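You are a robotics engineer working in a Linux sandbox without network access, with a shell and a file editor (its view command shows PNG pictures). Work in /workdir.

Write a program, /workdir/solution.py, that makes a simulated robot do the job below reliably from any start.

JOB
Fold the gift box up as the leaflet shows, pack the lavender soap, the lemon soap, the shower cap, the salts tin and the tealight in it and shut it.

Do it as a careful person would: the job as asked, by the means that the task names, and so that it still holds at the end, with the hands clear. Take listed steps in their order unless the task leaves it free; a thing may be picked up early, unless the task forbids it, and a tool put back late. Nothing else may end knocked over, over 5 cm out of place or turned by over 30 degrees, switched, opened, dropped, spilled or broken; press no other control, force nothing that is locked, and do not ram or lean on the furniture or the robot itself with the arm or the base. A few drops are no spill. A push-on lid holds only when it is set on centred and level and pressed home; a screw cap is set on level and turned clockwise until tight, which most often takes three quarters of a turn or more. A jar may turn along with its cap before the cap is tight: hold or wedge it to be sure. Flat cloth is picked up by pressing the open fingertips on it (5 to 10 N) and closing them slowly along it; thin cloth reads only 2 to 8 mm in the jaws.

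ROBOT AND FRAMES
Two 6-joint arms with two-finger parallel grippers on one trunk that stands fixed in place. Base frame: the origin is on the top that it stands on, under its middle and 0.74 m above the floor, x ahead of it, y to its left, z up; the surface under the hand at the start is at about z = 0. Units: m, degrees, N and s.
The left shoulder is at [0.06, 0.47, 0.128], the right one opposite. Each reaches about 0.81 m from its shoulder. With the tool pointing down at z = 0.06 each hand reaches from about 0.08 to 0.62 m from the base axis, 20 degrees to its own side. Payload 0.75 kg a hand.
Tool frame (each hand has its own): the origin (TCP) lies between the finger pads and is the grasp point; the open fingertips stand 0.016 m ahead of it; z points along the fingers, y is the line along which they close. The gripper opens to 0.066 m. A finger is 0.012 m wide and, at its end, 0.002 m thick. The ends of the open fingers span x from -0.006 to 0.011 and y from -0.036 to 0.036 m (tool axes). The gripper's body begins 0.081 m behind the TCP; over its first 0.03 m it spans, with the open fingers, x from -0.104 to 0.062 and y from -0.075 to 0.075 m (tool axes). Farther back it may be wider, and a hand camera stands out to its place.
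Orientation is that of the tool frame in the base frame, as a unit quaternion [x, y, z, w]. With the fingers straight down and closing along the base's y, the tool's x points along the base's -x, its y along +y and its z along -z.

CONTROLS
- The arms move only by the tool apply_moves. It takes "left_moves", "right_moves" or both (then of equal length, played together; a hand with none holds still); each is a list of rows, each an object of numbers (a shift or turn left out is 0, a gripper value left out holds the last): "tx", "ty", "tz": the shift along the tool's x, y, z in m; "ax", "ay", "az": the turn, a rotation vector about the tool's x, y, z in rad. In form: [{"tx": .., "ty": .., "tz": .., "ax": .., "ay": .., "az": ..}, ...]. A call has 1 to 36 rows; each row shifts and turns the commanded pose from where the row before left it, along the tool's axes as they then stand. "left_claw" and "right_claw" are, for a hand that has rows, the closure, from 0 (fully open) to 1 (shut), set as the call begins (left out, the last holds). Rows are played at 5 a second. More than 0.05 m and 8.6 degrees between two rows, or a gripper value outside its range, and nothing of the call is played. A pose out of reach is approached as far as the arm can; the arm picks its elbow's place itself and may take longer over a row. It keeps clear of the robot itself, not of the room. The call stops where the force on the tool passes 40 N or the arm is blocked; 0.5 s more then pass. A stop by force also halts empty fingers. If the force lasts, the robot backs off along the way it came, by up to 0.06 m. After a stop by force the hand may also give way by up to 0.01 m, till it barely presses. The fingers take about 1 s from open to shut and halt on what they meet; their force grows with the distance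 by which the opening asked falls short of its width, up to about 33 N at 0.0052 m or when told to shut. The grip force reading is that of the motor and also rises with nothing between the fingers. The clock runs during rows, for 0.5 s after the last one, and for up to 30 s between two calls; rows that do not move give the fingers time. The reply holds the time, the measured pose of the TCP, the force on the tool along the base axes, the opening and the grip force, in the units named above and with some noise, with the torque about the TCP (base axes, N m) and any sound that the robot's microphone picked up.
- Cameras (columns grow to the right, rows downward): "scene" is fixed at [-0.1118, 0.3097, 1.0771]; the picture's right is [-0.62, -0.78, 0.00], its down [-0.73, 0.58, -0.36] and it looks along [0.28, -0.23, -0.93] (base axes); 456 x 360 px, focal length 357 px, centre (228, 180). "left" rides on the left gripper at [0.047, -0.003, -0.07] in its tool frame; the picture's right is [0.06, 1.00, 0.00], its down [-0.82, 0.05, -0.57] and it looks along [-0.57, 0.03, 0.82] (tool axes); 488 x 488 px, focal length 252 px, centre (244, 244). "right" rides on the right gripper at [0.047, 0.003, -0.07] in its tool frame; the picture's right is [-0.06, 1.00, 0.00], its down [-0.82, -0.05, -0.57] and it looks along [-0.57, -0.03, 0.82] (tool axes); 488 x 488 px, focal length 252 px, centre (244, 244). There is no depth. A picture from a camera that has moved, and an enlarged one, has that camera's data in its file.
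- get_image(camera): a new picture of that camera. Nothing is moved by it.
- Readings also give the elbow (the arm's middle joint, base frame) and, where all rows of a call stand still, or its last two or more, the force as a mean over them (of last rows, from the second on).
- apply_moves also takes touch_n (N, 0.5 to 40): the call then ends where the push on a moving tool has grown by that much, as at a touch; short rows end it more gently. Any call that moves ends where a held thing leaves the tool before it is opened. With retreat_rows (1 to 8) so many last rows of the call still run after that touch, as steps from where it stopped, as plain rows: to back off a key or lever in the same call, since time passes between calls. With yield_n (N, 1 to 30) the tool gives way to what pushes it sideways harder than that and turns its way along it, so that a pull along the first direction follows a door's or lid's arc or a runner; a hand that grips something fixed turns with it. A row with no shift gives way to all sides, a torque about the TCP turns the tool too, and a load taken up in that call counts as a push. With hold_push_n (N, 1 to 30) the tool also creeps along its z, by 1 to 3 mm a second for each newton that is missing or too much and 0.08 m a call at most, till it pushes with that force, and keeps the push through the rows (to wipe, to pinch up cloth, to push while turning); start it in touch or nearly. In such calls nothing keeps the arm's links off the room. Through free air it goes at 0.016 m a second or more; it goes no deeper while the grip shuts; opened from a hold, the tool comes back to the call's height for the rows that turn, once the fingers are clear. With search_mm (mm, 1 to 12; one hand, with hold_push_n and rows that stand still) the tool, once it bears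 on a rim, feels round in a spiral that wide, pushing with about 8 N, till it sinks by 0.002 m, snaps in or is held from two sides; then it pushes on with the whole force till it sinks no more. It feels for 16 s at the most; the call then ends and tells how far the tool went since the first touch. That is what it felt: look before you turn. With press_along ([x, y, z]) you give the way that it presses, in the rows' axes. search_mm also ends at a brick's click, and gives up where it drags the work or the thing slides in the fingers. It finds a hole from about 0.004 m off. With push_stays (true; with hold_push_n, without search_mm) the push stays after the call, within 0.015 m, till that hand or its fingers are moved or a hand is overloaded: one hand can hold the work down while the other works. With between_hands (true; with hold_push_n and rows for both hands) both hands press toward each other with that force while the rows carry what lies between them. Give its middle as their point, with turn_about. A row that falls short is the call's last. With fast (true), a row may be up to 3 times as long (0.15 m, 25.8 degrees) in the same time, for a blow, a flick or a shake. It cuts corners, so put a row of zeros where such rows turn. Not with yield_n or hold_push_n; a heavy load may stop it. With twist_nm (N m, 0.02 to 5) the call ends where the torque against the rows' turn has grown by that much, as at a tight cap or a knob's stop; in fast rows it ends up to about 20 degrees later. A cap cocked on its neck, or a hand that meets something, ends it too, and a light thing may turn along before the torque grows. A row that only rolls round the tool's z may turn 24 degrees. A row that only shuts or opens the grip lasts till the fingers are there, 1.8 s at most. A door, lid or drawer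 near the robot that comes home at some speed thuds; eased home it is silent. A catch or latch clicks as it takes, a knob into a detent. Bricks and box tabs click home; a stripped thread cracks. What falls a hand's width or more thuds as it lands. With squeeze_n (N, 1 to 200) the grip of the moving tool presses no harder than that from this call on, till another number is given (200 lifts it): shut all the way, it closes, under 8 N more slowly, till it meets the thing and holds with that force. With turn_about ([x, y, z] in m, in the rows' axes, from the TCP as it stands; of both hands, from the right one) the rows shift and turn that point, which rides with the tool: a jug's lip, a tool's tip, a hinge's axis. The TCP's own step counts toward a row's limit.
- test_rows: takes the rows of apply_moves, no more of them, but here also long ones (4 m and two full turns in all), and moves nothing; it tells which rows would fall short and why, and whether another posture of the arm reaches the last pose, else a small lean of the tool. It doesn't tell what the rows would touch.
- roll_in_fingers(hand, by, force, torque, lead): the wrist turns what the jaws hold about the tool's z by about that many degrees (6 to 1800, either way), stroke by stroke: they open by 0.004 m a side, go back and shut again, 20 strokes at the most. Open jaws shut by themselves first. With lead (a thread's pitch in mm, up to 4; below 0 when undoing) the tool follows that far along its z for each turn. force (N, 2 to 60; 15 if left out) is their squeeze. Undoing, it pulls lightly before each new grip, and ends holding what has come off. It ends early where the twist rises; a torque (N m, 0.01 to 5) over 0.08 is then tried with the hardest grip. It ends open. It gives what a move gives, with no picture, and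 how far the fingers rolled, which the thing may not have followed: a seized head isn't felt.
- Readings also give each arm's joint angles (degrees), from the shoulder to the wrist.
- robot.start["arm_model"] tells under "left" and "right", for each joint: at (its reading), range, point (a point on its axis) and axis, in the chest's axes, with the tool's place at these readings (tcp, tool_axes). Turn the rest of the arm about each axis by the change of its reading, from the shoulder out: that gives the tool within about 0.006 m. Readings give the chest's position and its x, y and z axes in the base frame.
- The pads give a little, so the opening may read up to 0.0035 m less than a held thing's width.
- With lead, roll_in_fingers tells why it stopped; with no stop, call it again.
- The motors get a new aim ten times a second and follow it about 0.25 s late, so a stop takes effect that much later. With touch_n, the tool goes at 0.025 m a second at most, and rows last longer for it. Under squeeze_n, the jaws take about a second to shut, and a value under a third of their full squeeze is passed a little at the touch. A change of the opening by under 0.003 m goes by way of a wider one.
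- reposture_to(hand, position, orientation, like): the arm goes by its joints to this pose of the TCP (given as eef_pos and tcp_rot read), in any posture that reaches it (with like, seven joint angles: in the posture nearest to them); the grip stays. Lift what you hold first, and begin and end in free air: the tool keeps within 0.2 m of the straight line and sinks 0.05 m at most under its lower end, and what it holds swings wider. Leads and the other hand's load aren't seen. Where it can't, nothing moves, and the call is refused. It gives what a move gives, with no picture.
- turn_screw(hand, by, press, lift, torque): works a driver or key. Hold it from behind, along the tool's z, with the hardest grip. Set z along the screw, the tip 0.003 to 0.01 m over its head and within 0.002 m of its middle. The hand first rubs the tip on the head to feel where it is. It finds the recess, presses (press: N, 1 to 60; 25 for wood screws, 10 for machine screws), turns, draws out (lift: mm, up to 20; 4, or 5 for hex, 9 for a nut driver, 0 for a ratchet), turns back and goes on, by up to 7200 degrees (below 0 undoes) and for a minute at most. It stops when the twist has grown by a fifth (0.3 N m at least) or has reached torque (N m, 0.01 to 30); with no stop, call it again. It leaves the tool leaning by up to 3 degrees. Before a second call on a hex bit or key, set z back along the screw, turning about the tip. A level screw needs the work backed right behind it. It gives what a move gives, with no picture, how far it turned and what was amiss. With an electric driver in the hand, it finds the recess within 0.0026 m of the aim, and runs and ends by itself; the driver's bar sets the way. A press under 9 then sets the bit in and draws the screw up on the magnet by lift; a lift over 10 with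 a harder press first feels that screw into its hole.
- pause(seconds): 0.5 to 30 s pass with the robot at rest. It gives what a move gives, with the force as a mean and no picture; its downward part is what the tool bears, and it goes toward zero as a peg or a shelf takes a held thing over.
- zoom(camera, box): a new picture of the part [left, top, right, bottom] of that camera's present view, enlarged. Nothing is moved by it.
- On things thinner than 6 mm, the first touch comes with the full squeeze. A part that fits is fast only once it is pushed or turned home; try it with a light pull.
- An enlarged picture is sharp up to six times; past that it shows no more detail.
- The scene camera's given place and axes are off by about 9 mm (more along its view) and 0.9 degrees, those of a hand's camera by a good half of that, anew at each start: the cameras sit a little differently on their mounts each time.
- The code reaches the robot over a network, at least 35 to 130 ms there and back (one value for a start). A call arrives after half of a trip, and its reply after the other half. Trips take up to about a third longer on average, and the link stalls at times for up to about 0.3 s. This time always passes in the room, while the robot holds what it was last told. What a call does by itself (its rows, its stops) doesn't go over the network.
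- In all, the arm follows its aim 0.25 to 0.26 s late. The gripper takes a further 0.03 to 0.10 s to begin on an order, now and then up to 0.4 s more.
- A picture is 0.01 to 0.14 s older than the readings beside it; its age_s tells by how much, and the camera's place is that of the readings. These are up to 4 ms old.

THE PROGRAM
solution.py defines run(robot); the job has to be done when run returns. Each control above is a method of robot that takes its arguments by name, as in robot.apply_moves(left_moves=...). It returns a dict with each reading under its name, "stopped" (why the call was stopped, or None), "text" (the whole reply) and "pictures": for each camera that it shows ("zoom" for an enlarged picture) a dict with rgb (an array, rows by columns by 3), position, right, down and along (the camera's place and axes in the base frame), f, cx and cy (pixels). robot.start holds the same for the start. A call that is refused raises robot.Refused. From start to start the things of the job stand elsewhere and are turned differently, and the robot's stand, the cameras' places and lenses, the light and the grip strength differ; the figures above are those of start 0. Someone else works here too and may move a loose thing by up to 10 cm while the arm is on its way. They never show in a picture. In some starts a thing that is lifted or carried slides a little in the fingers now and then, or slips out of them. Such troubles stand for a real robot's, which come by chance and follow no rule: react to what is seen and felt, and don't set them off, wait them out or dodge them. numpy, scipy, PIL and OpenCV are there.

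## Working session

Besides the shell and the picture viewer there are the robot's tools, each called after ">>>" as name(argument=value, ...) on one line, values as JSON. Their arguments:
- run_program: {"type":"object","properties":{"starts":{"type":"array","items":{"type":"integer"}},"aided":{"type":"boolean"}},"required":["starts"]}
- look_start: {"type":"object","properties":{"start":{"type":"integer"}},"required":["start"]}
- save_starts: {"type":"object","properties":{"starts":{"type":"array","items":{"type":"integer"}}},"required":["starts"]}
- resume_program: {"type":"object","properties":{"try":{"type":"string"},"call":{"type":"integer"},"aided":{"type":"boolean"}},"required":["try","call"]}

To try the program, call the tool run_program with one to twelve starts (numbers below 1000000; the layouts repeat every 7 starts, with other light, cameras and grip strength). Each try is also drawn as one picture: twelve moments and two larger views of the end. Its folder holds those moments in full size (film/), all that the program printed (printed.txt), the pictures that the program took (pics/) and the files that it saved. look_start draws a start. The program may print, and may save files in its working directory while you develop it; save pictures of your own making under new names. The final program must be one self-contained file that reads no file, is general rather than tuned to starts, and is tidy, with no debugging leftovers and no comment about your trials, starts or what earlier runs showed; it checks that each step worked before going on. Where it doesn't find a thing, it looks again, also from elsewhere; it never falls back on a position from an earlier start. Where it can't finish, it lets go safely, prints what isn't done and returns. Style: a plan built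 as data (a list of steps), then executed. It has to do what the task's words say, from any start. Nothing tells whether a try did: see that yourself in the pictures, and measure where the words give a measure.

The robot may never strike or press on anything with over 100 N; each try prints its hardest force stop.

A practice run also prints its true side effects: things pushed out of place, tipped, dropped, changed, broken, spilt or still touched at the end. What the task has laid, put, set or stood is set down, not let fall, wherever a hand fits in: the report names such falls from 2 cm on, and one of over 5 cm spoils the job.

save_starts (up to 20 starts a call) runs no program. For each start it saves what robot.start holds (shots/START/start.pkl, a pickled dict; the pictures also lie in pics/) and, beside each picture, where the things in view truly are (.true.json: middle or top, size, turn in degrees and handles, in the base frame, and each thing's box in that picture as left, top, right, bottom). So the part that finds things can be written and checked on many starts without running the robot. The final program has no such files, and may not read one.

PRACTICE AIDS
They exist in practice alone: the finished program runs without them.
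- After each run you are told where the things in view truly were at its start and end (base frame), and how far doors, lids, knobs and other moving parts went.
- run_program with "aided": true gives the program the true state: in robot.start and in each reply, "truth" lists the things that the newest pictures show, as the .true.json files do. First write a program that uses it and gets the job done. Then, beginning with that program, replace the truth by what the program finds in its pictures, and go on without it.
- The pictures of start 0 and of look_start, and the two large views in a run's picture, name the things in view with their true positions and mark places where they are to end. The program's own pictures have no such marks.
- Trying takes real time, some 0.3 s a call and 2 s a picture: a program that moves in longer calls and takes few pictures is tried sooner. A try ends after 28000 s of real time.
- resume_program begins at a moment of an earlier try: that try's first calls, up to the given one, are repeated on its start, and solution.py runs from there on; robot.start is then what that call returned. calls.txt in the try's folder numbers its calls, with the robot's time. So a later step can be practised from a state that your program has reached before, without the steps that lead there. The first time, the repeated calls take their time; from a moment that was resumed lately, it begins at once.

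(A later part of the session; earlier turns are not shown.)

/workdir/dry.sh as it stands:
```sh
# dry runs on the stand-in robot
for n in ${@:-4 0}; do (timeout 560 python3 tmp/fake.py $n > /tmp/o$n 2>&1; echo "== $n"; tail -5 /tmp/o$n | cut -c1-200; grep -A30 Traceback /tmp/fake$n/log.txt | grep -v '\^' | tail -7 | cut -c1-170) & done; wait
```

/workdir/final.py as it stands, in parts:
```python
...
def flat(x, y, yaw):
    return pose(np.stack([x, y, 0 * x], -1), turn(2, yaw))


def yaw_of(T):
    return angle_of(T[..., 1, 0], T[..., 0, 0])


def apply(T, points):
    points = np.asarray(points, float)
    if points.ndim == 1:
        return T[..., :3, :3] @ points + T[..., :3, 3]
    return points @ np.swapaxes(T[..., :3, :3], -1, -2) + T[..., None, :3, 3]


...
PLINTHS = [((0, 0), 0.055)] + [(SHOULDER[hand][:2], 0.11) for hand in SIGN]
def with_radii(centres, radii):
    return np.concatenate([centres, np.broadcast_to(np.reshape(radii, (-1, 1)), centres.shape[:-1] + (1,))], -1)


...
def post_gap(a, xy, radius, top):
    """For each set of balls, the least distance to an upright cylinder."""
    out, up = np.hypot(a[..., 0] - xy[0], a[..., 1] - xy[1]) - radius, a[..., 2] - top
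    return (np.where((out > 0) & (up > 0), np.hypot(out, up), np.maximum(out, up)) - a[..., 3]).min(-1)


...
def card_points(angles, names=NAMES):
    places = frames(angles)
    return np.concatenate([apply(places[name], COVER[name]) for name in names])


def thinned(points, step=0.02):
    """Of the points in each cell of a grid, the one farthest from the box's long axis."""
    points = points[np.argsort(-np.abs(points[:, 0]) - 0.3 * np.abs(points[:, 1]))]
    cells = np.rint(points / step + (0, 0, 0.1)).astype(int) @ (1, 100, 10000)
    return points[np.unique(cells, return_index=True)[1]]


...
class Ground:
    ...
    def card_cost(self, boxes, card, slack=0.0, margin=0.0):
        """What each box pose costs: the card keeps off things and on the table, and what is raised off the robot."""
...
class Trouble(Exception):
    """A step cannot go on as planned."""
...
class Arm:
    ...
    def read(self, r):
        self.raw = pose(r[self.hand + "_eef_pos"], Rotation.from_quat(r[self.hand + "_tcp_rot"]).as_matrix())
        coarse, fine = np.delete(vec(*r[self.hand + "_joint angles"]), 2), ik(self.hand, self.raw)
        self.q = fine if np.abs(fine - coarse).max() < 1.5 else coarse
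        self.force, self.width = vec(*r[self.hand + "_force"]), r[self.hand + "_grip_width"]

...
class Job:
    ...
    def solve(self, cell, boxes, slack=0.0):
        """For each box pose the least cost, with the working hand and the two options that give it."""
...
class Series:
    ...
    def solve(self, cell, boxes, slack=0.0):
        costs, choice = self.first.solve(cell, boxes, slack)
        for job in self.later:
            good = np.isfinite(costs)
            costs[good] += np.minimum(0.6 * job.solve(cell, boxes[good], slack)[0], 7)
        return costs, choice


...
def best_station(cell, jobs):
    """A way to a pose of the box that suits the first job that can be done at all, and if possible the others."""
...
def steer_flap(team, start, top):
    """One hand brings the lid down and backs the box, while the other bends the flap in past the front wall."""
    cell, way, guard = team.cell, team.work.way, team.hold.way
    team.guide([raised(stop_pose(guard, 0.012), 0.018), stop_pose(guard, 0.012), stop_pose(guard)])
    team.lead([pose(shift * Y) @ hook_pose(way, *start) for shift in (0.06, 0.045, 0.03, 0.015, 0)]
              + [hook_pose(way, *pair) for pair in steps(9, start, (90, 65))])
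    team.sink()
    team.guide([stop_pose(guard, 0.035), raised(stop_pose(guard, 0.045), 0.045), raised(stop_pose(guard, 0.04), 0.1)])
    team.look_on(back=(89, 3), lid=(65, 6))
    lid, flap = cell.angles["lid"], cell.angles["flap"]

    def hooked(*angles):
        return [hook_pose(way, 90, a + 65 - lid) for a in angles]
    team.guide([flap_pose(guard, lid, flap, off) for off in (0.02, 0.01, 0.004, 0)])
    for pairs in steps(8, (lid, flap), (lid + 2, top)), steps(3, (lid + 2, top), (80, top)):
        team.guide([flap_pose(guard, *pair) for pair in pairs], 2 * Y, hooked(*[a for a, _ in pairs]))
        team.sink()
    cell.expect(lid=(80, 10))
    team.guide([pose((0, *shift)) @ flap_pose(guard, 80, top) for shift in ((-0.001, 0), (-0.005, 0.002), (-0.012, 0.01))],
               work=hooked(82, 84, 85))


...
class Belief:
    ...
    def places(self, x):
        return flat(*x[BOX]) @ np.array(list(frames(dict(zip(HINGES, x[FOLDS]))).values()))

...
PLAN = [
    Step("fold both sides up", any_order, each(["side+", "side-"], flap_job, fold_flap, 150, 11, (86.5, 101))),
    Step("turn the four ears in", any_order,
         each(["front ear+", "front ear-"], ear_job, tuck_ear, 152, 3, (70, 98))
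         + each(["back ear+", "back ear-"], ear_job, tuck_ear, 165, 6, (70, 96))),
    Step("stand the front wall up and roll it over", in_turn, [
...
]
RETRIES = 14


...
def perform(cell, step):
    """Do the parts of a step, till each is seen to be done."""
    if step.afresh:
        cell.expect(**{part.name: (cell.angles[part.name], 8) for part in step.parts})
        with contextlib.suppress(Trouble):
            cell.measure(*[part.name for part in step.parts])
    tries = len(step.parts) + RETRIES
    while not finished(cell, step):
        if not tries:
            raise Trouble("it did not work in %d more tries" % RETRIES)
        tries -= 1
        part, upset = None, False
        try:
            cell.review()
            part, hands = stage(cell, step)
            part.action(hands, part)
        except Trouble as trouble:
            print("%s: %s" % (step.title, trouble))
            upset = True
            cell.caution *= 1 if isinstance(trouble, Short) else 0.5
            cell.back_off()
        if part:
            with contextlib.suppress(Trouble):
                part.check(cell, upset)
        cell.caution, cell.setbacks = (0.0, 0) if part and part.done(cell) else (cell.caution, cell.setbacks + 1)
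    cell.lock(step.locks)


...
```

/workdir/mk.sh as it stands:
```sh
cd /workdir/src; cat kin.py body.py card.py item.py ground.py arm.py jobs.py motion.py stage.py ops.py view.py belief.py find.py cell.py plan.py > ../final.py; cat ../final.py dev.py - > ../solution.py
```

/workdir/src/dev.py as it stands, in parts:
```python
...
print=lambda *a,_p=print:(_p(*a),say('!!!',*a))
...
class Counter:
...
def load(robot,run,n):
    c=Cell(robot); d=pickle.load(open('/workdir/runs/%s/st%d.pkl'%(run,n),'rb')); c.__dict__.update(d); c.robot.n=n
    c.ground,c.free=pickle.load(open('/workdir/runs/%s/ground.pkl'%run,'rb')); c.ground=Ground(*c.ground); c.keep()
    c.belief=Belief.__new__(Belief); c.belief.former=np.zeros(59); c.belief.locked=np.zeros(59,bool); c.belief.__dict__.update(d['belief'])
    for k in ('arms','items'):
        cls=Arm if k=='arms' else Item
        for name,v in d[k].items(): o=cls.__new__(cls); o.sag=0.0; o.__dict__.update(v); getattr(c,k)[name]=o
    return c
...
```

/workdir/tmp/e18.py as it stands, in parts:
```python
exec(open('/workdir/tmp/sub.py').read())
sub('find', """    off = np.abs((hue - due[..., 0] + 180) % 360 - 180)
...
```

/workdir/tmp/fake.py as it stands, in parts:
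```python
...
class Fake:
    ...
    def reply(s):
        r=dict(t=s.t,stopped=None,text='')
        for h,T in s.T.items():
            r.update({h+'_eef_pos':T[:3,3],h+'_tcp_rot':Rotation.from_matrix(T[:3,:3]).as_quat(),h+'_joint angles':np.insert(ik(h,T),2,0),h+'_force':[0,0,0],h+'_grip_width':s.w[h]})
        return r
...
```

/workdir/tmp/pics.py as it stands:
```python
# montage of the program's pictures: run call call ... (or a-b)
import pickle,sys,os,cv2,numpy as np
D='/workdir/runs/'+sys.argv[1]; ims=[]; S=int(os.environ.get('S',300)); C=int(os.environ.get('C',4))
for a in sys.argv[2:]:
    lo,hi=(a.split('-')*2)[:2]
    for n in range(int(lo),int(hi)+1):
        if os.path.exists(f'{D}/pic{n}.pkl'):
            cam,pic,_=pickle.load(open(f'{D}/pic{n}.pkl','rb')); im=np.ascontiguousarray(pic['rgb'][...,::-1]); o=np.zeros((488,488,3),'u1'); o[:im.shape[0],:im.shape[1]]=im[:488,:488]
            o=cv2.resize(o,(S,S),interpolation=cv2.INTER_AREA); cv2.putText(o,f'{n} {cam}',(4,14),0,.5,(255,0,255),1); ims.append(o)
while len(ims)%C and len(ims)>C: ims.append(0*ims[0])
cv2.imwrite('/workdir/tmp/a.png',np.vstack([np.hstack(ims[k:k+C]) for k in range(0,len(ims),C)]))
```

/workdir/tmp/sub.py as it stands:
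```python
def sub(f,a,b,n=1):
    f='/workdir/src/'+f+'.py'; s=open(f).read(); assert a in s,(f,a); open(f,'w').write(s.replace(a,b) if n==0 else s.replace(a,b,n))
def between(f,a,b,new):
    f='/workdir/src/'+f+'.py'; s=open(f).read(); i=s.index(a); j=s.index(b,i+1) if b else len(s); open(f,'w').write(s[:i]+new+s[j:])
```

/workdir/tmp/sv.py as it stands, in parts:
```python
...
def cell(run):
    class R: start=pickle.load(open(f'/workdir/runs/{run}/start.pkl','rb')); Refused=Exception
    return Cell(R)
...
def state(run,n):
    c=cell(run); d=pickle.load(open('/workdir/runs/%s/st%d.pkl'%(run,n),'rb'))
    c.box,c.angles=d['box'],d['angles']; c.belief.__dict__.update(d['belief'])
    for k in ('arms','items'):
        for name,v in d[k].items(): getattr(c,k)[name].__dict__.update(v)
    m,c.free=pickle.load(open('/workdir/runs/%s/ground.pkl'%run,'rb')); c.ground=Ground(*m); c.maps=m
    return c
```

```bash
cd /workdir; cat src/stage.py; cat src/ground.py
```

```text
# ---------------------------------------------------------------- moving the items
def grasp_options():
    """Ways to hold an item across its short side, in the item's frame."""
    return Part([Option([aim(vec(0, 0, 0.005 + 0.0055 * sin(abs(lean))), leaning(X, lean), roll * Y)], abs(lean) / 25)
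                 for lean in (0, 20, -20) for roll in (1, -1)], [OPEN], 0.075)


GRASPS, UPRIGHT = grasp_options(), slice(2)


def grasp_costs(cell, hand, item, places, width):
    """For each place of an item and each grasp: what it costs this hand among the other things."""
    costs = GRASPS.costs(cell, hand, places, 0.003)
    good = np.isfinite(costs)
    a = hand_balls((places[:, None] @ GRASPS.keys[:, 1])[good], width)
    card = apply(cell.box, card_points(cell.angles))
    card = card[card[:, 2] > 0.008]
    room = np.minimum(gap(a, cell.item_balls(item)), 2 * point_gap(a, card))
    costs[good] += np.where(room > -0.012, 150 * np.maximum(0.006 - room, 0), np.inf)
    astride = (np.abs(apply(np.linalg.inv(places), card)[..., :2]) < vec(item.size[0], width) / 2 + 0.005).all(-1).any(-1)
    return np.where(astride[:, None], np.inf, costs)


def handiness(cell, hand, item, places):
    """For each place of an item, what it costs this hand to take it from there with upright fingers."""
    stances = places[:, None] @ item.turns
    return grasp_costs(cell, hand, item, stances.reshape(-1, 4, 4), OPEN)[:, UPRIGHT].reshape(len(places), -1).min(1)


def takers(cell, item):
    return [hand for hand in SIGN if np.isfinite(handiness(cell, hand, item, item.pose[None])[0])]


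def elbow_room(cell, item, spots):
    """For each spot, how much room an item has there."""
    a = with_radii(spots[:, None] * (1, 1, 0) + 0.01 * Z, np.linalg.norm(item.rim, axis=1).max())
    return np.min([lookup(cell.ground.table, spots) - 0.04, cell.ground.gap(a) - 0.01, gap(a, cell.item_balls(item)),
                   point_gap(a, apply(cell.box, card_points(cell.angles)))]
                  + [post_gap(a, *plinth, 1) for plinth in PLINTHS], 0)


def ways_out(cell, item):
    """Places to which an item that cannot be grasped where it lies can be drawn, and what taking it from there costs."""
    shifts = np.array([length * turn(2, heading) @ X for length in (0.035, 0.06, 0.09) for heading in range(0, 360, 15)])
    rooms = np.array([elbow_room(cell, item, item.pose[:3, 3] + share * shifts) for share in (0, 0.33, 0.66, 1)])
    places = pose(np.r_[[NONE], shifts[rooms.min(0) > np.minimum(rooms[0], 0) - 0.004]]) @ item.pose
    return places, np.min([handiness(cell, hand, item, places) for hand in SIGN], 0)


def pull(cell, item, places, extra):
    """With shut fingertips on its top, draw an item from the first of some places to the best of them."""
    tips = pressing([item.size[2] * Z])
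    card = apply(cell.box, card_points(cell.angles))
    a = hand_balls(places[:, None] @ tips.keys[:, 1], 0)
    clear = np.minimum(gap(a, cell.item_balls(item)), point_gap(a, card)) > 0
    costs = np.array([np.where(clear, tips.costs(cell, hand, places, 0.004), np.inf) for hand in SIGN])
    total = costs[:, :1] + costs + extra[:, None] + 30 * np.linalg.norm(places[:, :3, 3] - item.pose[:3, 3], axis=1)[:, None]
    if not np.isfinite(total.min()):
        raise Trouble("no way to get at the " + item.name)
    h, p, t = np.unravel_index(total.argmin(), total.shape)
    hand, before, tip = list(SIGN)[h], item.pose, tips.keys[t, 1]
    hover, shift = raised(before @ tip, 0.05), places[p, :3, 3] - before[:3, 3]
    cell.travel(hand, hover, 0.045)
    cell.spot(hand, item)
    if close_to(before, item.pose, 0.015, 360):
        touch = pose(item.pose[:3, 3], before[:3, :3]) @ tip
        cell.bring({hand: (hover, 0)})
        cell.jaws(hand, 0)
        cell.press({hand: touch})
        cell.go(hand, pose(shift) @ touch, 0.006, 2 * unit(shift) - 6 * Z)
        item.pose = pose(shift) @ item.pose
        cell.go(hand, raised(cell.arms[hand].aim, 0.06), 0.02)
        cell.jaws(hand, 0.045)
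        cell.spot(hand, item)


def choose_grasp(cell, item, places, extra):
    """The best hand, the item's pose as it is grasped, the grasp, and the place to take it to."""
    starts = item.pose @ item.turns
    best, choice = np.inf, None
    for hand in SIGN:
        picks = grasp_costs(cell, hand, item, starts, OPEN)
        if np.isfinite(picks).any():
            rolls = [ik(hand, T[:, None] @ GRASPS.keys[:, 1])[..., 5] for T in (starts, places)]
            total = (picks[:, None] + grasp_costs(cell, hand, item, places, item.size[1] + 0.01) + extra[:, None]
                     + np.abs(rolls[0][:, None] - rolls[1]) / 600 + np.abs(rolls[0] - cell.arms[hand].q[5])[:, None] / 600)
            s, p, g = np.unravel_index(total.argmin(), total.shape)
            if total[s, p, g] < best:
                best, choice = total[s, p, g], (hand, starts[s], GRASPS.keys[g, 1], places[p])
    if choice is None:
        raise Trouble("no way to take the " + item.name)
    return choice


def grips(cell, hand, item):
    return abs(cell.arms[hand].width - item.size[1]) < 0.007


def set_down(cell, hand, item, place, grasp):
    goal = place @ grasp
    cell.poise({hand: goal}, 0.025, carrying=True)
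    cell.go(hand, goal, 0.005, -1.5 * Z, carrying=True)
    cell.jaws(hand, item.size[1] + 0.01)
    item.pose = place
    cell.go(hand, raised(goal, 0.065), 0.02)


def carry(cell, item, places, extra, boxed=False):
    """Take an item to the best of some places and set it down there; if that fails, put it back or find it again."""
    cell.let_up()
    for _ in range(6):
        if not takers(cell, item):
            pull(cell, item, *ways_out(cell, item))
            continue
        hand, start, grasp, place = choose_grasp(cell, item, places, extra)
        hover, box = raised(start @ grasp, 0.06), cell.box
        cell.travel(hand, hover, OPEN)
        cell.spot(hand, item)
        start = pose(item.pose[:3, 3], (start if item.round else item.pose)[:3, :3])
        if close_to(hover, raised(start @ grasp, 0.06), 0.02, 20):
            break
    else:
        raise Trouble("the %s does not stay put" % item.name)
    cell.bring({hand: (hover, OPEN)})
    cell.poise({hand: start @ grasp}, 0.03)
    cell.go(hand, start @ grasp, 0.01)
    cell.jaws(hand, 0, 6, squeeze_n=16)
    try:
        if not grips(cell, hand, item):
            raise Trouble("the %s is not in the fingers" % item.name)
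        cell.travel(hand, raised(place @ grasp, 0.065), load=item)
        if not grips(cell, hand, item):
            raise Trouble("the %s has slipped out" % item.name)
        grasp = cell.grasp_seen(hand, item, grasp)
        if boxed and not close_to(box, cell.box, 0.025, 8):
            raise Moved("the box has moved")
        set_down(cell, hand, item, cell.box @ np.linalg.inv(box) @ place if boxed else place, grasp)
    except Trouble:
        cell.jaws(hand, 0)
        if grips(cell, hand, item):
            cell.travel(hand, raised(start @ grasp, 0.065), load=item)
            set_down(cell, hand, item, start, grasp)
        else:
            item.pose = pose(cell.arms[hand].pose[:3, 3] * (1, 1, 0))
            cell.jaws(hand, OPEN)
            cell.back_off()
            cell.search(item)
        raise
    cell.spot(hand, item)


def park(cell, item, busy, box):
    """Set an item aside, off the busy balls and well off the line along which the box gets slid."""
    spots = np.c_[GRID[::4, ::4].reshape(-1, 2), np.zeros(GRID[::4, ::4, 0].size)]
    spots = spots[np.minimum(elbow_room(cell, item, spots), gap(with_radii(spots[:, None], 0.04), busy)) > 0.025]
    x, y, _ = apply(np.linalg.inv(box), spots).T
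    extra = (20 * np.maximum(0.28 - np.hypot(x, y - np.clip(y, -0.2, 0.5)), 0)
             + 3 * np.linalg.norm(spots - item.pose[:3, 3], axis=1) + 6 * np.maximum(0.05 - spots[:, 0], 0)
             + 0.3 * cell.setbacks * cell.chance.random(len(spots)))
    best = np.argsort(extra)[:150]
    places = pose(spots[best, None], turn(2, np.arange(0, 180, 45))).reshape(-1, 4, 4)
    carry(cell, item, places, np.repeat(extra[best], 4))


def clear_way(cell, busy, box):
    """Set aside the items that are in the way of these balls; tell whether there were any."""
    found = [item for item in cell.items.values() if not cell.holds(item) and gap(item.balls, busy) < 0.012]
    for item in sorted(found, key=lambda item: -np.linalg.norm(item.pose[:3, 3] - box[:3, 3])):
        park(cell, item, busy, box)
    return bool(found)


class Packing:
    """The job of putting an item in its place in the box, with a hand that can take it from where it lies."""

    def __init__(self, cell, load):
        self.item, self.card = cell.items[load.name], thinned(card_points(cell.angles))
        self.hands = takers(cell, self.item)
        self.room = 0 if self.hands or cell.holds(self.item) else 0.14
        self.hands = self.hands or [min(SIGN, key=lambda hand: np.linalg.norm(SHOULDER[hand] - self.item.pose[:3, 3]))]

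    def solve(self, cell, boxes, slack=0.0):
        costs = [GRASPS.costs(cell, hand, boxes @ self.item.slot, slack)[:, UPRIGHT].min(1) for hand in self.hands]
        crowding = self.room - cdist(apply(np.linalg.inv(boxes), self.item.pose[:3, 3])[:, :2], self.card[:, :2]).min(1)
        return cell.ground.card_cost(boxes, self.card, slack) + np.min(costs, 0) + 100 * np.maximum(crowding, 0), [None] * len(boxes)

    def prepare(self, cell, choice):
        return cell


def pack(cell, load):
    """Set an item in its place, midway between its neighbours; one that lies amiss in the box may have to be drawn there."""
    item = cell.items[load.name]
    item.packings += 1
    if cell.holds(item) and not takers(cell, item):
        place = pose((cell.box @ item.slot)[:3, 3], item.pose[:3, :3])
        pull(cell, item, np.array([item.pose, place]), vec(np.inf, 0))
        return
    shifts = np.arange(-0.006, 0.007, 0.0015)
    places = cell.box @ pose(shifts[:, None] * X) @ item.slot
    crowding = np.maximum(0.012 - gap(item.balls_at(places), cell.item_balls(item)), 0)
    places = places[np.argmin(crowding + 0.3 * np.abs(shifts))] @ pose(R=turn(2, np.arange(0, 360, 90 if item.round else 180)))
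    carry(cell, item, places, np.zeros(len(places)), True)


# ---------------------------------------------------------------- moving the box
class Stations:
    """Poses that the box can be slid to, the easiest first, by ways that keep well off other things."""

    def __init__(self, cell):
        yaw, card = yaw_of(cell.box), thinned(np.r_[card_points(cell.angles), COVER["floor"] + 0.02 * Z])
        headings = 180 * round(yaw / 180) + np.arange(-45, 46, 7.5) if cell.lying else [yaw]
        grid = np.stack(np.meshgrid(np.arange(0.056, 0.42, 0.012), np.arange(-0.3, 0.301, 0.025), headings), -1)
        self.places = np.r_[[(*cell.box[:2, 3], yaw)], grid.reshape(-1, 3)]
        risk = cell.ground.card_cost(flat(*self.places.T), card, 0.12, 0.018)
        i, j = cKDTree(self.places / (0.012, 0.025, 7.5)).query_pairs(2.3, output_type="ndarray").T
        toll = np.linalg.norm((self.places[i] - self.places[j]) / (1, 1, 250), axis=1) * (8 + 8 * (risk[i] ** 2 + risk[j] ** 2))
        effort, self.before = dijkstra(sparse.csr_matrix((toll + 1e-6, (i, j)), (len(risk),) * 2), False, 0, True)
        self.order = np.argsort(effort)[1:np.isfinite(effort).sum()]
        self.boxes, self.effort = flat(*self.places[self.order].T), effort[self.order]

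    def way(self, k):
        """The box's poses on the way to one of them."""
        stops = [self.order[k]]
        while stops[0]:
            stops.insert(0, self.before[stops[0]])
        boxes = flat(*self.places[stops].T)
        return np.array([T for a, b in zip(boxes, boxes[1:]) for T in blend(a, b, 0.013, 2.6)])


DRAG_ROWS = {"floor": (0, -0.035, 0.045, -0.06), "back": (0.122,), "lid": (0.23, 0.19, 0.27)}


@functools.lru_cache(None)
def drag_options(panel):
    return pressing([(x, y, CARD) for y in DRAG_ROWS[panel] for x in (0, 0.055, -0.055)])


def standing(cell):
    """Points, in the box frame, on what stands in the way of fingers that slide the box."""
    card = card_points(cell.angles | ({"back": 0, "lid": 0} if cell.lying else {}))
    return np.r_[card[card[:, 2] > 0.008], cell.contents()]


def choose_drag(cell, way):
    """Fingertips that lead the box as far along the way as can be.

    One can shift it, it takes two to turn it; where they can, they keep out of a box that has things in it."""
    boxes, card = np.r_[cell.box[None], way], standing(cell)

    @functools.lru_cache(None)
    def costs(hand, panel):
        part = drag_options(panel)
        room = point_gap(part.balls, card).min(1)
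        return np.maximum.accumulate(part.costs(cell, hand, boxes, 0.002)) + np.where(room > 0.004, 80 * np.maximum(0.025 - room, 0), np.inf)

    def offers(team, end):
        """The team's best options (cost, picks), without those in which its hands would be in each other's way."""
        tables = [costs(*member)[end] + 1 for member in team]
        best = [np.argsort(table)[:120] for table in tables]
        total = sum(np.ix_(*[table[k] for table, k in zip(tables, best)]))
        if len(team) > 1:
            a, b = (drag_options(panel).balls[k, 1] for (_, panel), k in zip(team, best))
            total[np.array([gap(b, one) for one in a]) < 0.016] = np.inf
        return [(total[at], [(hand, drag_options(panel), k[i]) for (hand, panel), k, i in zip(team, best, at)])
                for at in zip(*np.unravel_index(np.argsort(total, None)[:12], total.shape)) if np.isfinite(total[at])]
    outside, astride = ([[(hand, panel), (OTHER[hand], "lid")] for hand in SIGN if cell.lying] for panel in ("back", "floor"))
    singles = [[(hand, "floor")] for hand in SIGN if abs(yaw_of(np.linalg.inv(cell.box) @ way[-1])) < 2]
    choices = [outside] * bool(len(cell.contents())) + [singles + astride + outside]
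    for teams, end in itertools.product(choices, range(len(way), 0, -1)):
        for _, picks in sorted((offer for team in teams for offer in offers(team, end)), key=lambda offer: offer[0]):
            if len(picks) == 1 or all(gap(*[part.arm(cell, hand, box, k) for hand, part, k in picks]) > 0.012 for box in boxes[:end + 1:3]):
                return way[:end], {hand: part.keys[k, 1] for hand, part, k in picks}
    raise Trouble("no way to slide the box")


def drag(cell, hands, way):
    """Lead the box along a stretch of its way with the fingertips that stand on it."""
    before = cell.box
    tips = {hand: np.linalg.inv(before) @ cell.arms[hand].aim for hand in hands}
    shifts = {hand: (way[-1] @ T - before @ T)[:3, 3] for hand, T in tips.items()}
    longest = max(map(np.linalg.norm, shifts.values())) + 1e-4
    pushes = {}
    for hand, shift in shifts.items():
        cell.arms[hand].bear(-0.004, 0.0007)
        outward = unit(cell.arms[hand].pose[:3, 3] - SHOULDER[hand]) @ shift
        down = max(np.linalg.norm(shift) - 0.25 * outward, 0.5 * longest)
        pushes[hand] = (12 if len(cell.contents()) else 9) * (0.6 * shift - down * Z) / longest
    steps = [T for a, b in zip([before, *way], way) for T in blend(a, b, 0.007, 1.3)]
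    cell.slid(way[-1])
    cell.play({hand: [box @ T for box in [before, before] + steps] for hand, T in tips.items()}, pushes)


def slide(cell, way):
    """Slide the box along the way, or as far as it goes without setting the fingertips anew; look between the stretches."""
    way, tips = choose_drag(cell, way)
    start, card = cell.box, thinned(card_points(cell.angles))
    boxes = np.r_[start[None], way]
    busy = [with_radii(apply(boxes[min(2, len(way)):], card), 0.008)] + [hand_balls(boxes @ T, 0) for T in tips.values()]
    clear_way(cell, np.concatenate([a.reshape(-1, 4) for a in busy]), way[-1])
    slope = np.tan(np.radians(cell.angles["back"]))
    cell.bring({hand: (cell.box @ raised(T, 0.035 + slope * max(T[1, 3] - HY, 0)), 0) for hand, T in tips.items()})
    cell.confirm(next(iter(tips)), start)
    cell.press({hand: cell.box @ T for hand, T in tips.items()})

    def slipped(hand):
        before, now = point_gap(hand_balls(np.array([tips[hand], np.linalg.inv(cell.box) @ cell.arms[hand].pose]), 0), standing(cell))
        return now < min(before - 0.005, 0.014)
    try:
        for k, stretch in enumerate(np.array_split(way, len(way) // 5 + 1) + [way[-1:]]):
            if k:
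                cell.look("scene")
                arrived = close_to(cell.box, way[-1], 0.007, 2 if len(tips) > 1 else 360)
                if arrived or any(map(slipped, tips)) or not close_to(cell.box, stretch[0], 0.035, 10):
                    break
            drag(cell, tips, stretch if len(tips) > 1 else pose(stretch[:, :3, 3], cell.box[:3, :3]))
        cell.let_up()
    except Trouble:
        cell.back_off()
    cell.look(next(iter(tips)), True)


def best_station(cell, jobs):
    """A way to a pose of the box that suits the first job that can be done at all, and if possible the others."""
    stations = Stations(cell)
    boxes, effort = stations.boxes, stations.effort
    for job in jobs.values():
        costs = np.full(len(boxes), np.inf)
        for k in range(0, len(boxes), 150):
            if np.sort(costs)[7] < effort[k] + 0.3:
                break
            costs[k:k + 150] = job.solve(cell, boxes[k:k + 150])[0] + effort[k:k + 150]
        best = np.argsort(costs)[:min(40, np.isfinite(costs).sum())]
        if len(best):
            later = sum(0.5 * np.minimum(other.solve(cell, boxes[best])[0], 3)
                        for other in jobs.values() if other is not job)
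            return stations.way(best[np.argmin(costs[best] + later)])
    raise Trouble("no place for the box from which to go on")


def stage(cell, step):
    """Choose a part of a step, and see to it that the box lies right for it and that no item is in the way."""
    for slides in range(8):
        jobs = step.order(cell, step.parts)
        patience = slides + max(cell.setbacks - 4, 0) + 3 * (step.order is in_turn and step.parts[0] not in jobs)
        solved = {part: job.solve(cell, cell.box[None], 0.004 if patience else 0.001) for part, job in jobs.items()}
        if not solved:
            raise Trouble("it seems done already")
        part = min(solved, key=lambda part: solved[part][0][0])
        (cost,), (choice,) = solved[part]
        if cost < 3 - min(cell.setbacks, 2) + 2 * patience:
            return part, jobs[part].prepare(cell, choice)
        slide(cell, best_station(cell, jobs))
    raise Trouble("the box does not come to lie right")


# ---------------------------------------------------------------- the table and what stands on it
CELL, CORNER = 0.005, vec(-0.45, -0.75)
GRID = CORNER + CELL * np.stack(np.mgrid[:250, :300], -1)
ROOM = (GRID[..., 0] > -0.25) & (GRID[..., 0] < 0.6)  # a plain wall looks like the table, so the arms keep within this


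def lookup(field, points, step=(CELL, CELL, 0.01)):
    n = field.ndim
    index = np.rint((points[..., :n] - np.r_[CORNER, 0][:n]) / step[:n]).astype(int)
    return field[tuple(np.clip(index[..., k], 0, field.shape[k] - 1) for k in range(n))]


def depth(mask):
    """How far each cell lies inside a mask (below 0: outside)."""
    return CELL * (ndimage.distance_transform_edt(mask) - ndimage.distance_transform_edt(~mask))


class Ground:
    """Where the table bears, and the room around things that must not be touched."""

    def __init__(self, table, height):
        self.table = depth(table)
        solid = np.where(ROOM, height, 1)[..., None] >= 0.01 * np.arange(42)
        self.distance = ndimage.distance_transform_edt(~solid, sampling=(CELL, CELL, 0.01)).astype("f4")

    def gap(self, a):
        return (lookup(self.distance, a) - a[..., 3]).min(-1)

    def card_cost(self, boxes, card, slack=0.0, margin=0.0):
        """What each box pose costs: the card keeps off things and on the table, and what is raised off the robot."""
        costs, high = [], card[:, 2] > 0.008
        for chunk in np.array_split(boxes, len(boxes) // 100 + 1):
            a = with_radii(apply(chunk, card), 0.002)
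            room = np.minimum(self.gap(a) - margin, lookup(self.table, a).min(-1) + 0.07)
            cost = 20 * np.maximum(-np.min([post_gap(a, *plinth, 0.02) for plinth in PLINTHS], 0), 0)
            if high.any():
                a = a[:, high]
                room = np.min([room, mast_gap(a, 0.02)] + [post_gap(a, SHOULDER[hand], 0.075, 1) for hand in SIGN]
                              + [post_gap(a, xy, radius - 0.008, 0.045) for xy, radius in PLINTHS], 0)
            costs.append(np.where(room > -slack, cost + 100 * np.maximum(0.012 - room, 0), np.inf))
        return np.concatenate(costs)
```

```bash
cd /workdir; sed -n 586,690p runs/094_start54/log.txt | grep -E "SLIDE|PULL|GRASP|SEARCH|found|\* [0-9]|!!!|PART" | cut -c1-150; S=400 C=3 python3 tmp/pics.py 094_start54 561-563 633-633 643-643 655-655
```

```text
PART salts tin pack 506 t1028 real1662  box 214 49 153 e(6 -2 -1.1)
GRASP salts tin right to 193 92
 * 514 right x2 0.88 box 213 50 153 e(5 -1 -0.8) 0s
 * 520 scene x1 0.93 box 212 51 153 e(4 0 -0.6) 0s
PULL lavender soap 264 -114
PULL lavender soap 269 -146
GRASP lavender soap right to 270 -210
 * 547 right x1 0.71 box 211 51 153 e(2 1 -0.2) 1s
 * 556 left x1 0.81 box 211 49 153 e(2 -1 0.2) 0s
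SLIDE to 176 50 150
 * 561 scene x1 0.81 box 186 49 147 e(3 1 -0.9) wing+=95~1(100.6) 0s
SLIDE to 144 58 142
 * 563 scene x1 0.97 box 158 52 140 e(2 1 0.1) back ear+=89~3(96.3) wing+=95~1(131.2) 0s
SLIDE to 124 83 142
 * 569 left x1 0.81 box 150 58 141 e(1 -1 0.4) back ear+=89~3(96.2) wing+=95~1(133.7) 0s
 * 574 left x2 0.96 box 151 59 141 e(2 0 -0.1) back ear+=89~3(96.2) wing+=95~1(133.4) 0s
SLIDE to 140 88 135
 * 583 left x1 0.76 box 137 88 137 e(12 -2 -3.9) back ear+=89~3(96.1) 0s
PART lavender soap pack 583 t1169 real1912  box 137 88 137 e(12 -2 -3.9)
GRASP lavender soap right to 144 25
```

View /workdir/tmp/a.png

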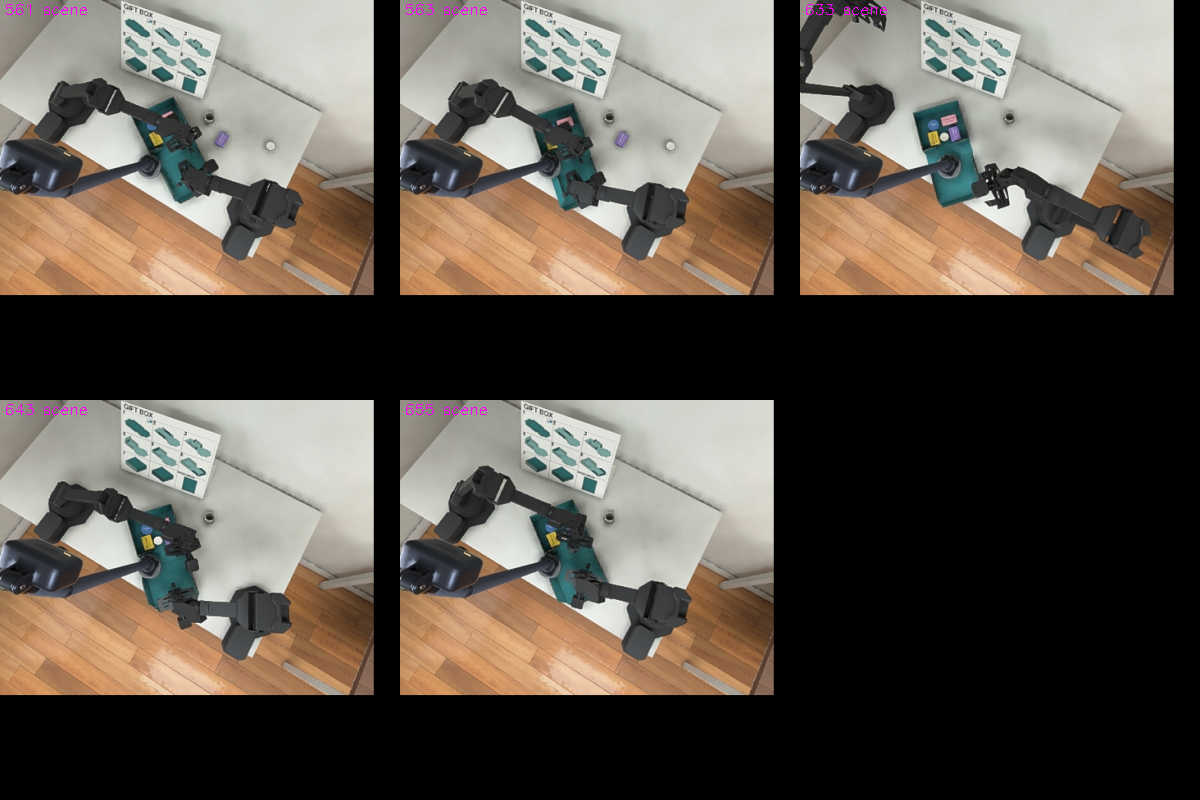

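```bash
cd /workdir; grep -n "PLINTHS =" -A8 src/body.py; grep -n "def mast_gap" -B12 -A10 src/body.py; cat src/jobs.py | sed -n 1,400p | grep -n "def flap_job" -A28; grep -n "def lying" -A4 src/*.py; for r in runs/094_start*; do echo $r $(grep -oE "wing[+-]=[0-9]+~[0-9]+\([0-9.]+\)" $r/log.txt | awk -F'[=~()]' '{d=$2-$4; if (d>8||d<-8) printf "%s:%s/%s ",$1,$2,$4}' | cut -c1-100); done
```

```text
10:PLINTHS = [((0, 0), 0.055)] + [(SHOULDER[hand][:2], 0.11) for hand in SIGN]
11-
12-
13-def with_radii(centres, radii):
14-    return np.concatenate([centres, np.broadcast_to(np.reshape(radii, (-1, 1)), centres.shape[:-1] + (1,))], -1)
15-
16-
17-def hand_balls(T, width):
18-    """Balls (x, y, z, radius) that cover a hand: the fingers first, then the palm."""
42-    """For each set of balls, the least distance to some points, up to 5 cm."""
43-    if not len(points):
44-        return np.ones(a.shape[:-2])
45-    return (np.minimum(cKDTree(points).query(a[..., :3], distance_upper_bound=0.1)[0], 0.1) - a[..., 3]).min(-1)
46-
47-
48-def post_gap(a, xy, radius, top):
49-    """For each set of balls, the least distance to an upright cylinder."""
50-    out, up = np.hypot(a[..., 0] - xy[0], a[..., 1] - xy[1]) - radius, a[..., 2] - top
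51-    return (np.where((out > 0) & (up > 0), np.hypot(out, up), np.maximum(out, up)) - a[..., 3]).min(-1)
52-
53-
54:def mast_gap(a, radius):
55-    """For each set of balls, the least distance to the leaning mast of the scene camera."""
56-    off = a[..., :3] - MAST_FOOT - a[..., 2:3] * MAST_LEAN
57-    return (np.hypot(0.95 * off[..., 0], off[..., 1]) - radius - a[..., 3]).min(-1)
58-
59-
60-def table_gap(a):
61-    return (a[..., 2] - a[..., 3]).min(-1)
62-
63-
64-def joint_room(q):
161:def flap_job(cell, fold):
162-    """Raise a side, a wing or the lid's flap."""
163-    name, angles, top = fold.name, cell.angles, fold.top
164-    s = -1 if name.endswith("-") else 1
165-    if name.startswith("side"):
166-        out, length, places = s * X, WALL, [(s * HX, y) for y in (0, 0.035, -0.035, 0.07, -0.07)]
167-        spots = [(-s * x, y, CARD) for x in (0.02, 0.045) for y in (0, 0.025, -0.025, 0.05, -0.05, 0.075, -0.075)]
168-    elif name.startswith("wing"):
169-        out, length, places = s * X, 0.0444, [(s * WING_X, y) for y in (0.245, 0.212, 0.28)]
170-        spots = [(-s * x, y, CARD) for x in (0.02, 0.045) for y in (0.235, 0.21, 0.26, 0.185, 0.295)]
171-    else:
172-        out, length, places = Y, 0.044, [(x, FLAP_Y) for x in (0, 0.035, -0.035)]
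173-        spots = [(x, y, CARD) for y in (0.2, 0.16) for x in (0, 0.03, -0.03, 0.06, -0.06)]
174-    levers = [Lever(place, out, length, roll, aside) for place in places for roll in (1, -1) for aside in (0, 20, -20)]
175-    works = [Option([v.rim(0, 0.012) if angles[name] < 45 else v.face(30, OPEN), v.face(30, OPEN), v.face(65, OPEN), v.face(top)],
176-                    0.05 * (k // 6) + abs(v.aside) / 25, v.line, lever=v) for k, v in enumerate(levers)]
177-    return Job(Part(works, [OPEN, OPEN, OPEN, NARROW], scrape=-out * (angles[name] < 4)), pressing(spots, np.cross(Z, out)),
178-               [{**angles, name: a} for a in (0, 20, 55, 90, top)])
179-
180-
181-EAR_JAWS, EAR_START = 0.036, 10
182-
183-
184-def ear_pose(name, angle, roll, side=86.0):
185-    """An upright hand astride an ear's upper edge; it turns only part of the way with an ear that points outward."""
186-    s, t = (-1 if name.endswith("-") else 1), (-1 if name.startswith("front") else 1)
187-    along, facing = (vec(-s * sin(a), t * cos(a), 0) for a in (angle, np.clip(EAR_START, angle, angle + 45)))
188-    root = vec(s * (HX + 0.037 * cos(side) / sin(side)), t * EAR_Y, 0.037)
189-    return aim(root + 0.046 * along, -Z, roll * np.cross(Z, facing), (0.002, 0, TIP))
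src/motion.py:109:    def lying(self):
src/motion.py-110-        """Whether back wall and lid are down on the table, or nearly."""
src/motion.py-111-        return self.angles["back"] + self.angles["lid"] < 28
src/motion.py-112-
src/motion.py-113-    def placed(self):
runs/094_start54 wing+:95/131.2 wing+:95/133.7 wing+:95/133.4 wing+:94/67.9 wing+:94/60.9 wing+:94/61.2 wing+:94/46.3
runs/094_start55
runs/094_start56
runs/094_start57
runs/094_start58
runs/094_start59
runs/094_start60
runs/094_start61 wing-:97/88.2 wing-:97/88.2 wing-:97/88.2 wing-:97/88.2 wing-:97/88.2
runs/094_start62
runs/094_start63
runs/094_start65
runs/094_start68
```

```bash
cd /workdir; for r in runs/094_start* runs/09[123]_start*; do echo $r $(grep -oE " t[0-9]+ " $r/log.txt | tail -1) $(awk '/PART lid tuck_lid/{f=1;n=0} f&&/^ \* [0-9]/{n++; if(n==1){print; f=0}}' $r/log.txt | grep -oE "(lid|back)=[-0-9]+~[0-9]+\([0-9.]*\)" | tr '\n' ' ') $(awk '/PART lid tuck_lid/{f=1;n=0} f{n++; if(n==3){print; f=0}}' $r/log.txt | grep -oE "err.*F [-0-9 ]+"); done; sed -n 1,12p src/body.py; grep -n "card_cost" src/*.py
```

```text
runs/094_start54 t2425 back=86~2(91.1) lid=45~2(40.1) err 9 0.6 12.8 F -2 14 12
runs/094_start55 t1162 back=92~1(90.6) lid=59~1(61.2) err 2.8 0.9 1 F -3 10 5
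runs/094_start56 t1426 back=92~1(90.5) lid=61~1(62.2) err -0.8 -2.4 3.5 F 0 2 2
runs/094_start57 t1462 lid=61~1(61.4) err -3.6 0.6 5.7 F -1 8 1
runs/094_start58 t1488 back=92~1(90.5) err -2.1 0.2 6.4 F -1 8 2
runs/094_start59 t1216 lid=55~2(53.8) err 1.2 0.5 7.5 F -3 18 8
runs/094_start60 t1136 back=93~1(90.8) err 0.8 -0.7 4.5 F -3 11 5
runs/094_start61 t1355 lid=60~1(61.3) err -2 -2.7 5.8 F -1 5 2
runs/094_start62 t1151 err -2.7 -1.7 7 F -1 10 2
runs/094_start63 t1168 back=93~1(90.5) lid=59~1(61.7) err 0.4 -2.6 3.9 F 1 3 1
runs/094_start65 t1330 err -3.5 0.2 2.6 F 2 5 0
runs/094_start68 t1403 err -1.9 -3.3 6.8 F 0 10 2
runs/091_start100 t55
runs/091_start103 t52
runs/091_start105 t54
runs/091_start107 t53
runs/091_start38 t55
runs/091_start47 t56
runs/092_start38 t1234 err 3.5 1.3 0.3 F -3 4 1
runs/092_start51 t1436 back=92~1(91.0) lid=59~1(60.4) err -0.5 0.6 8.2 F 3 19 8 err 0.2 0.7 6.2 F 2 14 2 err -0.6 1.6 4.6 F 3 12 4
runs/093_start47 t131


# ---------------------------------------------------------------- clearance
FINGER = np.array([(0.002, 0.002, 0.011, 0.006), (0, 0.006, -0.004, 0.010), (-0.003, 0.011, -0.026, 0.016),
                   (-0.016, 0.016, -0.055, 0.016), (0.016, 0.016, -0.058, 0.016)])
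PALM = np.array([(0, 0.045, -0.112, 0.034), (0, -0.045, -0.112, 0.034), (0, 0, -0.118, 0.04),
                 (-0.072, 0, -0.11, 0.035), (0.047, 0, -0.078, 0.02), (0, 0, -0.16, 0.042), (0, 0, -0.2, 0.045)])
FINGERS, HAND = 2 * len(FINGER), 2 * len(FINGER) + len(PALM)
MAST_FOOT, MAST_LEAN = vec(0.033, 0, 0), vec(-0.33, 0, 1)
PLINTHS = [((0, 0), 0.055)] + [(SHOULDER[hand][:2], 0.11) for hand in SIGN]


src/ground.py:31:    def card_cost(self, boxes, card, slack=0.0, margin=0.0):
src/jobs.py:72:        card = cell.ground.card_cost(boxes, self.card, slack)
src/stage.py:187:        return cell.ground.card_cost(boxes, self.card, slack) + np.min(costs, 0) + 100 * np.maximum(crowding, 0), [None] * len(boxes)
src/stage.py:217:        risk = cell.ground.card_cost(flat(*self.places.T), card, 0.12, 0.018)
```

```bash
cd /workdir; cp -r src old/src_094; cat > tmp/e1.py <<'EOF'
exec(open('/workdir/tmp/sub.py').read())
sub('stage','''        risk = cell.ground.card_cost(flat(*self.places.T), card, 0.12, 0.018)
''','''        risk, high = cell.ground.card_cost(flat(*self.places.T), card, 0.12, 0.018), card[card[:, 2] > 0.02]
        if len(high):  # flat card passes under the mast's foot, but what stands up would be bent over by it
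            room = post_gap(with_radii(apply(flat(*self.places.T), high), 0), *PLINTHS[0], 0.05)
            risk += 30 * (room < min(room[0], -0.014) - 0.002)
''')
sub('ops','''    lid, flap = cell.angles["lid"], cell.angles["flap"]

''','''    lid, flap = cell.angles["lid"], cell.angles["flap"]
    if lid < 49:
        raise Trouble("something keeps the lid from coming down")

''')
sub('plan','''RETRIES = 14
''','''RETRIES, TIME_LIMIT = 14, 3000
''')
sub('plan','''        if not tries:
            raise Trouble("it did not work in %d more tries" % RETRIES)
''','''        if not tries or cell.reply["t"] > TIME_LIMIT and cell.setbacks:
            raise Trouble("trying again and again has not helped")
''')
EOF
python3 tmp/e1.py; sh mk.sh </dev/null; cat tmp/sv.py | head -30; grep -n "def back_off" -A32 src/motion.py
```

```text
# offline survey from recorded pictures
import os; os.environ['OMP_NUM_THREADS']=os.environ['OPENBLAS_NUM_THREADS']='1'
import sys,pickle,glob,re; sys.path.insert(0,'/workdir')
import final as F
from final import *
def rec_view(c,run,n):
    D='/workdir/runs/'+run; cam,pic,truth=pickle.load(open(f'{D}/pic{n}.pkl','rb')); v=c.belief.view(cam,pic); v.screens,v.width=pickle.load(open(f'{D}/scr{n}.pkl','rb')); v.truth=truth; v.n=n; v.raw=pic['rgb']; return v
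def nums(run): return sorted(int(re.findall(r'scr(\d+)',f)[0]) for f in glob.glob(f'/workdir/runs/{run}/scr*.pkl'))
def cell(run):
    class R: start=pickle.load(open(f'/workdir/runs/{run}/start.pkl','rb')); Refused=Exception
    return Cell(R)
def survey(run):
    c=cell(run); ns=nums(run)[:11]; c.views=[rec_view(c,run,n) for n in ns[-1:]+ns[:-1]]
    def no(p): raise Trouble('offline')
    c.approach=no; c.look_round=lambda swing=0:list(c.views); c.survey(); c.truth={}
    for v in c.views: c.truth.update(v.truth)
    return c
def state(run,n):
    c=cell(run); d=pickle.load(open('/workdir/runs/%s/st%d.pkl'%(run,n),'rb'))
    c.box,c.angles=d['box'],d['angles']; c.belief.__dict__.update(d['belief'])
    for k in ('arms','items'):
        for name,v in d[k].items(): getattr(c,k)[name].__dict__.update(v)
    m,c.free=pickle.load(open('/workdir/runs/%s/ground.pkl'%run,'rb')); c.ground=Ground(*m); c.maps=m
    return c
90:    def back_off(self):
91-        """After a stop: lift the hands that are down among the things, aslant where the robot itself is in the way."""
92-        for hand, arm in self.arms.items():
93-            if arm.pose[2, 3] < 0.13:
94-                q = ik(hand, pose(vec(0.2, 0.5, 1)[:, None, None] * ESCAPES) @ arm.aim)
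95-                room = np.minimum(self.leeway(hand, q, arm.width, True), 0.006).sum(0)
96-                room -= np.linalg.norm(ESCAPES[:, :2], axis=1) / (1 + self.setbacks)
97-                shifts = (shift for shift in ESCAPES[np.argsort(-room, kind="stable")] if self.may_shift(hand, shift))
98-                for shift in itertools.islice(shifts, 4):
99-                    with contextlib.suppress(Trouble):
100-                        self.go(hand, pose(shift) @ arm.aim, 0.015)
101-                        break
102-
103-    def may_shift(self, hand, shift):
104-        """Whether the robot's own guard lets a hand go this way."""
105-        row = dict(zip(ROW, map(float, shift @ self.arms[hand].command[:3, :3] / 5)))
106-        return "fall short" not in self.robot.test_rows(**{hand + "_moves": [row] * 5})["text"]
107-
108-    @property
109-    def lying(self):
110-        """Whether back wall and lid are down on the table, or nearly."""
111-        return self.angles["back"] + self.angles["lid"] < 28
112-
113-    def placed(self):
114-        return [item for item in self.items.values() if item.pose is not None]
115-
116-    def item_balls(self, without=None):
117-        return np.concatenate([np.zeros((0, 4))] + [item.balls for item in self.placed() if item is not without])
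118-
119-    def holds(self, item):
120-        """Whether an item lies within the walls."""
121-        x, y, z = apply(np.linalg.inv(self.box), item.pose[:3, 3])
122-        return self.angles["front"] > 80 and abs(x) < HX - 0.012 and abs(y) < HY - 0.015 and z < 0.03
```

```bash
cd /workdir; python3 - <<'EOF'
exec(open('/workdir/tmp/sub.py').read())
sub('ops','    if lid < 49:\n','    if lid < 49 - min(2 * cell.setbacks, 6):\n')
EOF
sh mk.sh </dev/null; cat > tmp/t54.py <<'EOF'
exec(open('/workdir/tmp/sv.py').read())
import time
for run,n,step in (('094_start54',520,4),('094_start54',633,6)):
    c=state(run,n); t=time.time()
    st=PLAN[step]; jobs=st.order(c,st.parts)
    print([ (p.name, j.solve(c,c.box[None],0.001)[0]) for p,j in jobs.items()])
    way=best_station(c,jobs)
    card=thinned(card_points(c.angles)); high=card[card[:,2]>0.02]
    print(run,n,c.box[:2,3],yaw_of(c.box),'->',way[-1][:2,3],yaw_of(way[-1]),len(way),'%.1fs'%(time.time()-t))
    print(np.round(1000*post_gap(with_radii(apply(way,high),0),*PLINTHS[0],0.05)))
EOF
python3 tmp/t54.py
cat > tmp/plinth.py <<'EOF'
exec(open('/workdir/tmp/sv.py').read())
for run in sorted(glob.glob('/workdir/runs/094_*')):
    out=[]
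    for f in sorted(glob.glob(run+'/st[0-9]*.pkl'),key=lambda f:int(re.findall(r'st(\d+)\.pkl',f)[0]))[::3]:
        d=pickle.load(open(f,'rb'))
        if d['box'] is None: continue
        card=thinned(card_points(d['angles'])); high=card[card[:,2]>0.02]
        if len(high): out.append((float(post_gap(with_radii(apply(d['box'],high),0),*PLINTHS[0],0.05)),f.split('/')[-1]))
    print(run[-10:],'%.3f %s'%min(out))
EOF
python3 tmp/plinth.py
```

```text
[('lavender soap', array([11.95132406]))]
094_start54 520 [0.21238905 0.05075573] 153.40208493140753 -> [0.188 0.05 ] 157.5 3 1.3s
[23. 17.  6.]
[('back', array([inf]))]
094_start54 633 [0.13212194 0.12504783] 137.6785164233791 -> [0.164 0.05 ] 180.0 20 2.3s
[ 25.  25.  21.  17.  14.   1.  -8. -12. -19. -20. -16.  -9.  -4.   3.
   3.   5.   9.   9.  10.   7.]
94_start54 -0.025 st664.pkl
94_start55 0.016 st138.pkl
94_start56 -0.004 st315.pkl
94_start57 -0.005 st422.pkl
94_start58 -0.001 st374.pkl
94_start59 0.037 st107.pkl
94_start60 0.031 st478.pkl
94_start61 -0.005 st296.pkl
94_start62 0.009 st156.pkl
94_start63 0.004 st370.pkl
94_start65 0.002 st316.pkl
94_start68 -0.002 st305.pkl
```

```bash
cd /workdir; sed -n 1,32p final.py; grep -n "#" final.py | grep -v "# ------" | cut -c1-170; python3 - <<'EOF'
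import ast,re,collections
src=open('/workdir/final.py').read(); tree=ast.parse(src)
words=collections.Counter(re.findall(r'[A-Za-z_]\w*',src))
for n in ast.walk(tree):
    if isinstance(n,(ast.FunctionDef,ast.ClassDef)) and words[n.name]<2: print('unused',n.name)
    if isinstance(n,ast.Name) and isinstance(n.ctx,ast.Store) and words[n.id]<2: print('unused var',n.id,n.lineno)
    if isinstance(n,ast.alias) and words[(n.asname or n.name).split('.')[-1]]<2: print('unused import',n.name)
print(len(src.splitlines()), max(map(len,src.splitlines())), re.findall(r'open\(|pickle|truth|print\(',src))
EOF
timeout 200 sh dry.sh 4 2 | tail -8
```

```text
import collections
import contextlib
import copy
import functools
import itertools

import cv2
import numpy as np
from scipy import ndimage, sparse
from scipy.sparse.csgraph import dijkstra
from scipy.spatial import cKDTree
from scipy.spatial.distance import cdist
from scipy.spatial.transform import Rotation

# ---------------------------------------------------------------- poses (4 x 4, may be stacked)
X, Y, Z = np.eye(3)
NONE = np.zeros(3)


def vec(*a):
    return np.array(a, float)


def unit(v):
    return np.asarray(v, float) / np.linalg.norm(v)


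def cos(degrees):
    return np.cos(np.radians(degrees))


def sin(degrees):
100:STIFFNESS = vec(2.5, 3.0, 4.0, 0.8, 1.5, 0.5)  # N m per degree
237:# Box frame: origin under the middle of the floor panel, +y toward the lid, z up.
351:# name, size, place and turn in the box, hue (None: white), saturation, how far down its sides the colour goes
362:ROOM = (GRID[..., 0] > -0.25) & (GRID[..., 0] < 0.6)  # a plain wall looks like the table, so the arms keep within this
1262:        if len(high):  # flat card passes under the mast's foot, but what stands up would be bent over by it
1740:        self.top = np.float32(250 * white.mean() / white.max())  # where the picture is too bright to show more
1872:SURE, LOOSE = 3.8, 7  # degrees of doubt under which a fold is known, and over which it may be anywhere
2034:        covered = (panel == 0) * self.locked.any()  # once the walls stand, items may lie on the floor
2274:# Places of the left hand, the heading of its camera, and its lean, from which the table is looked over.
2594:# A step may lock folds at given angles, or begin by measuring its folds afresh.
unused run
2660 149 ['print(', 'print(', 'print(']
== 4
The box is folded, packed and shut.
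ok sim 974 cpu 19.2
== 2
The box is folded, packed and shut.
ok sim 1167 cpu 31.8
```

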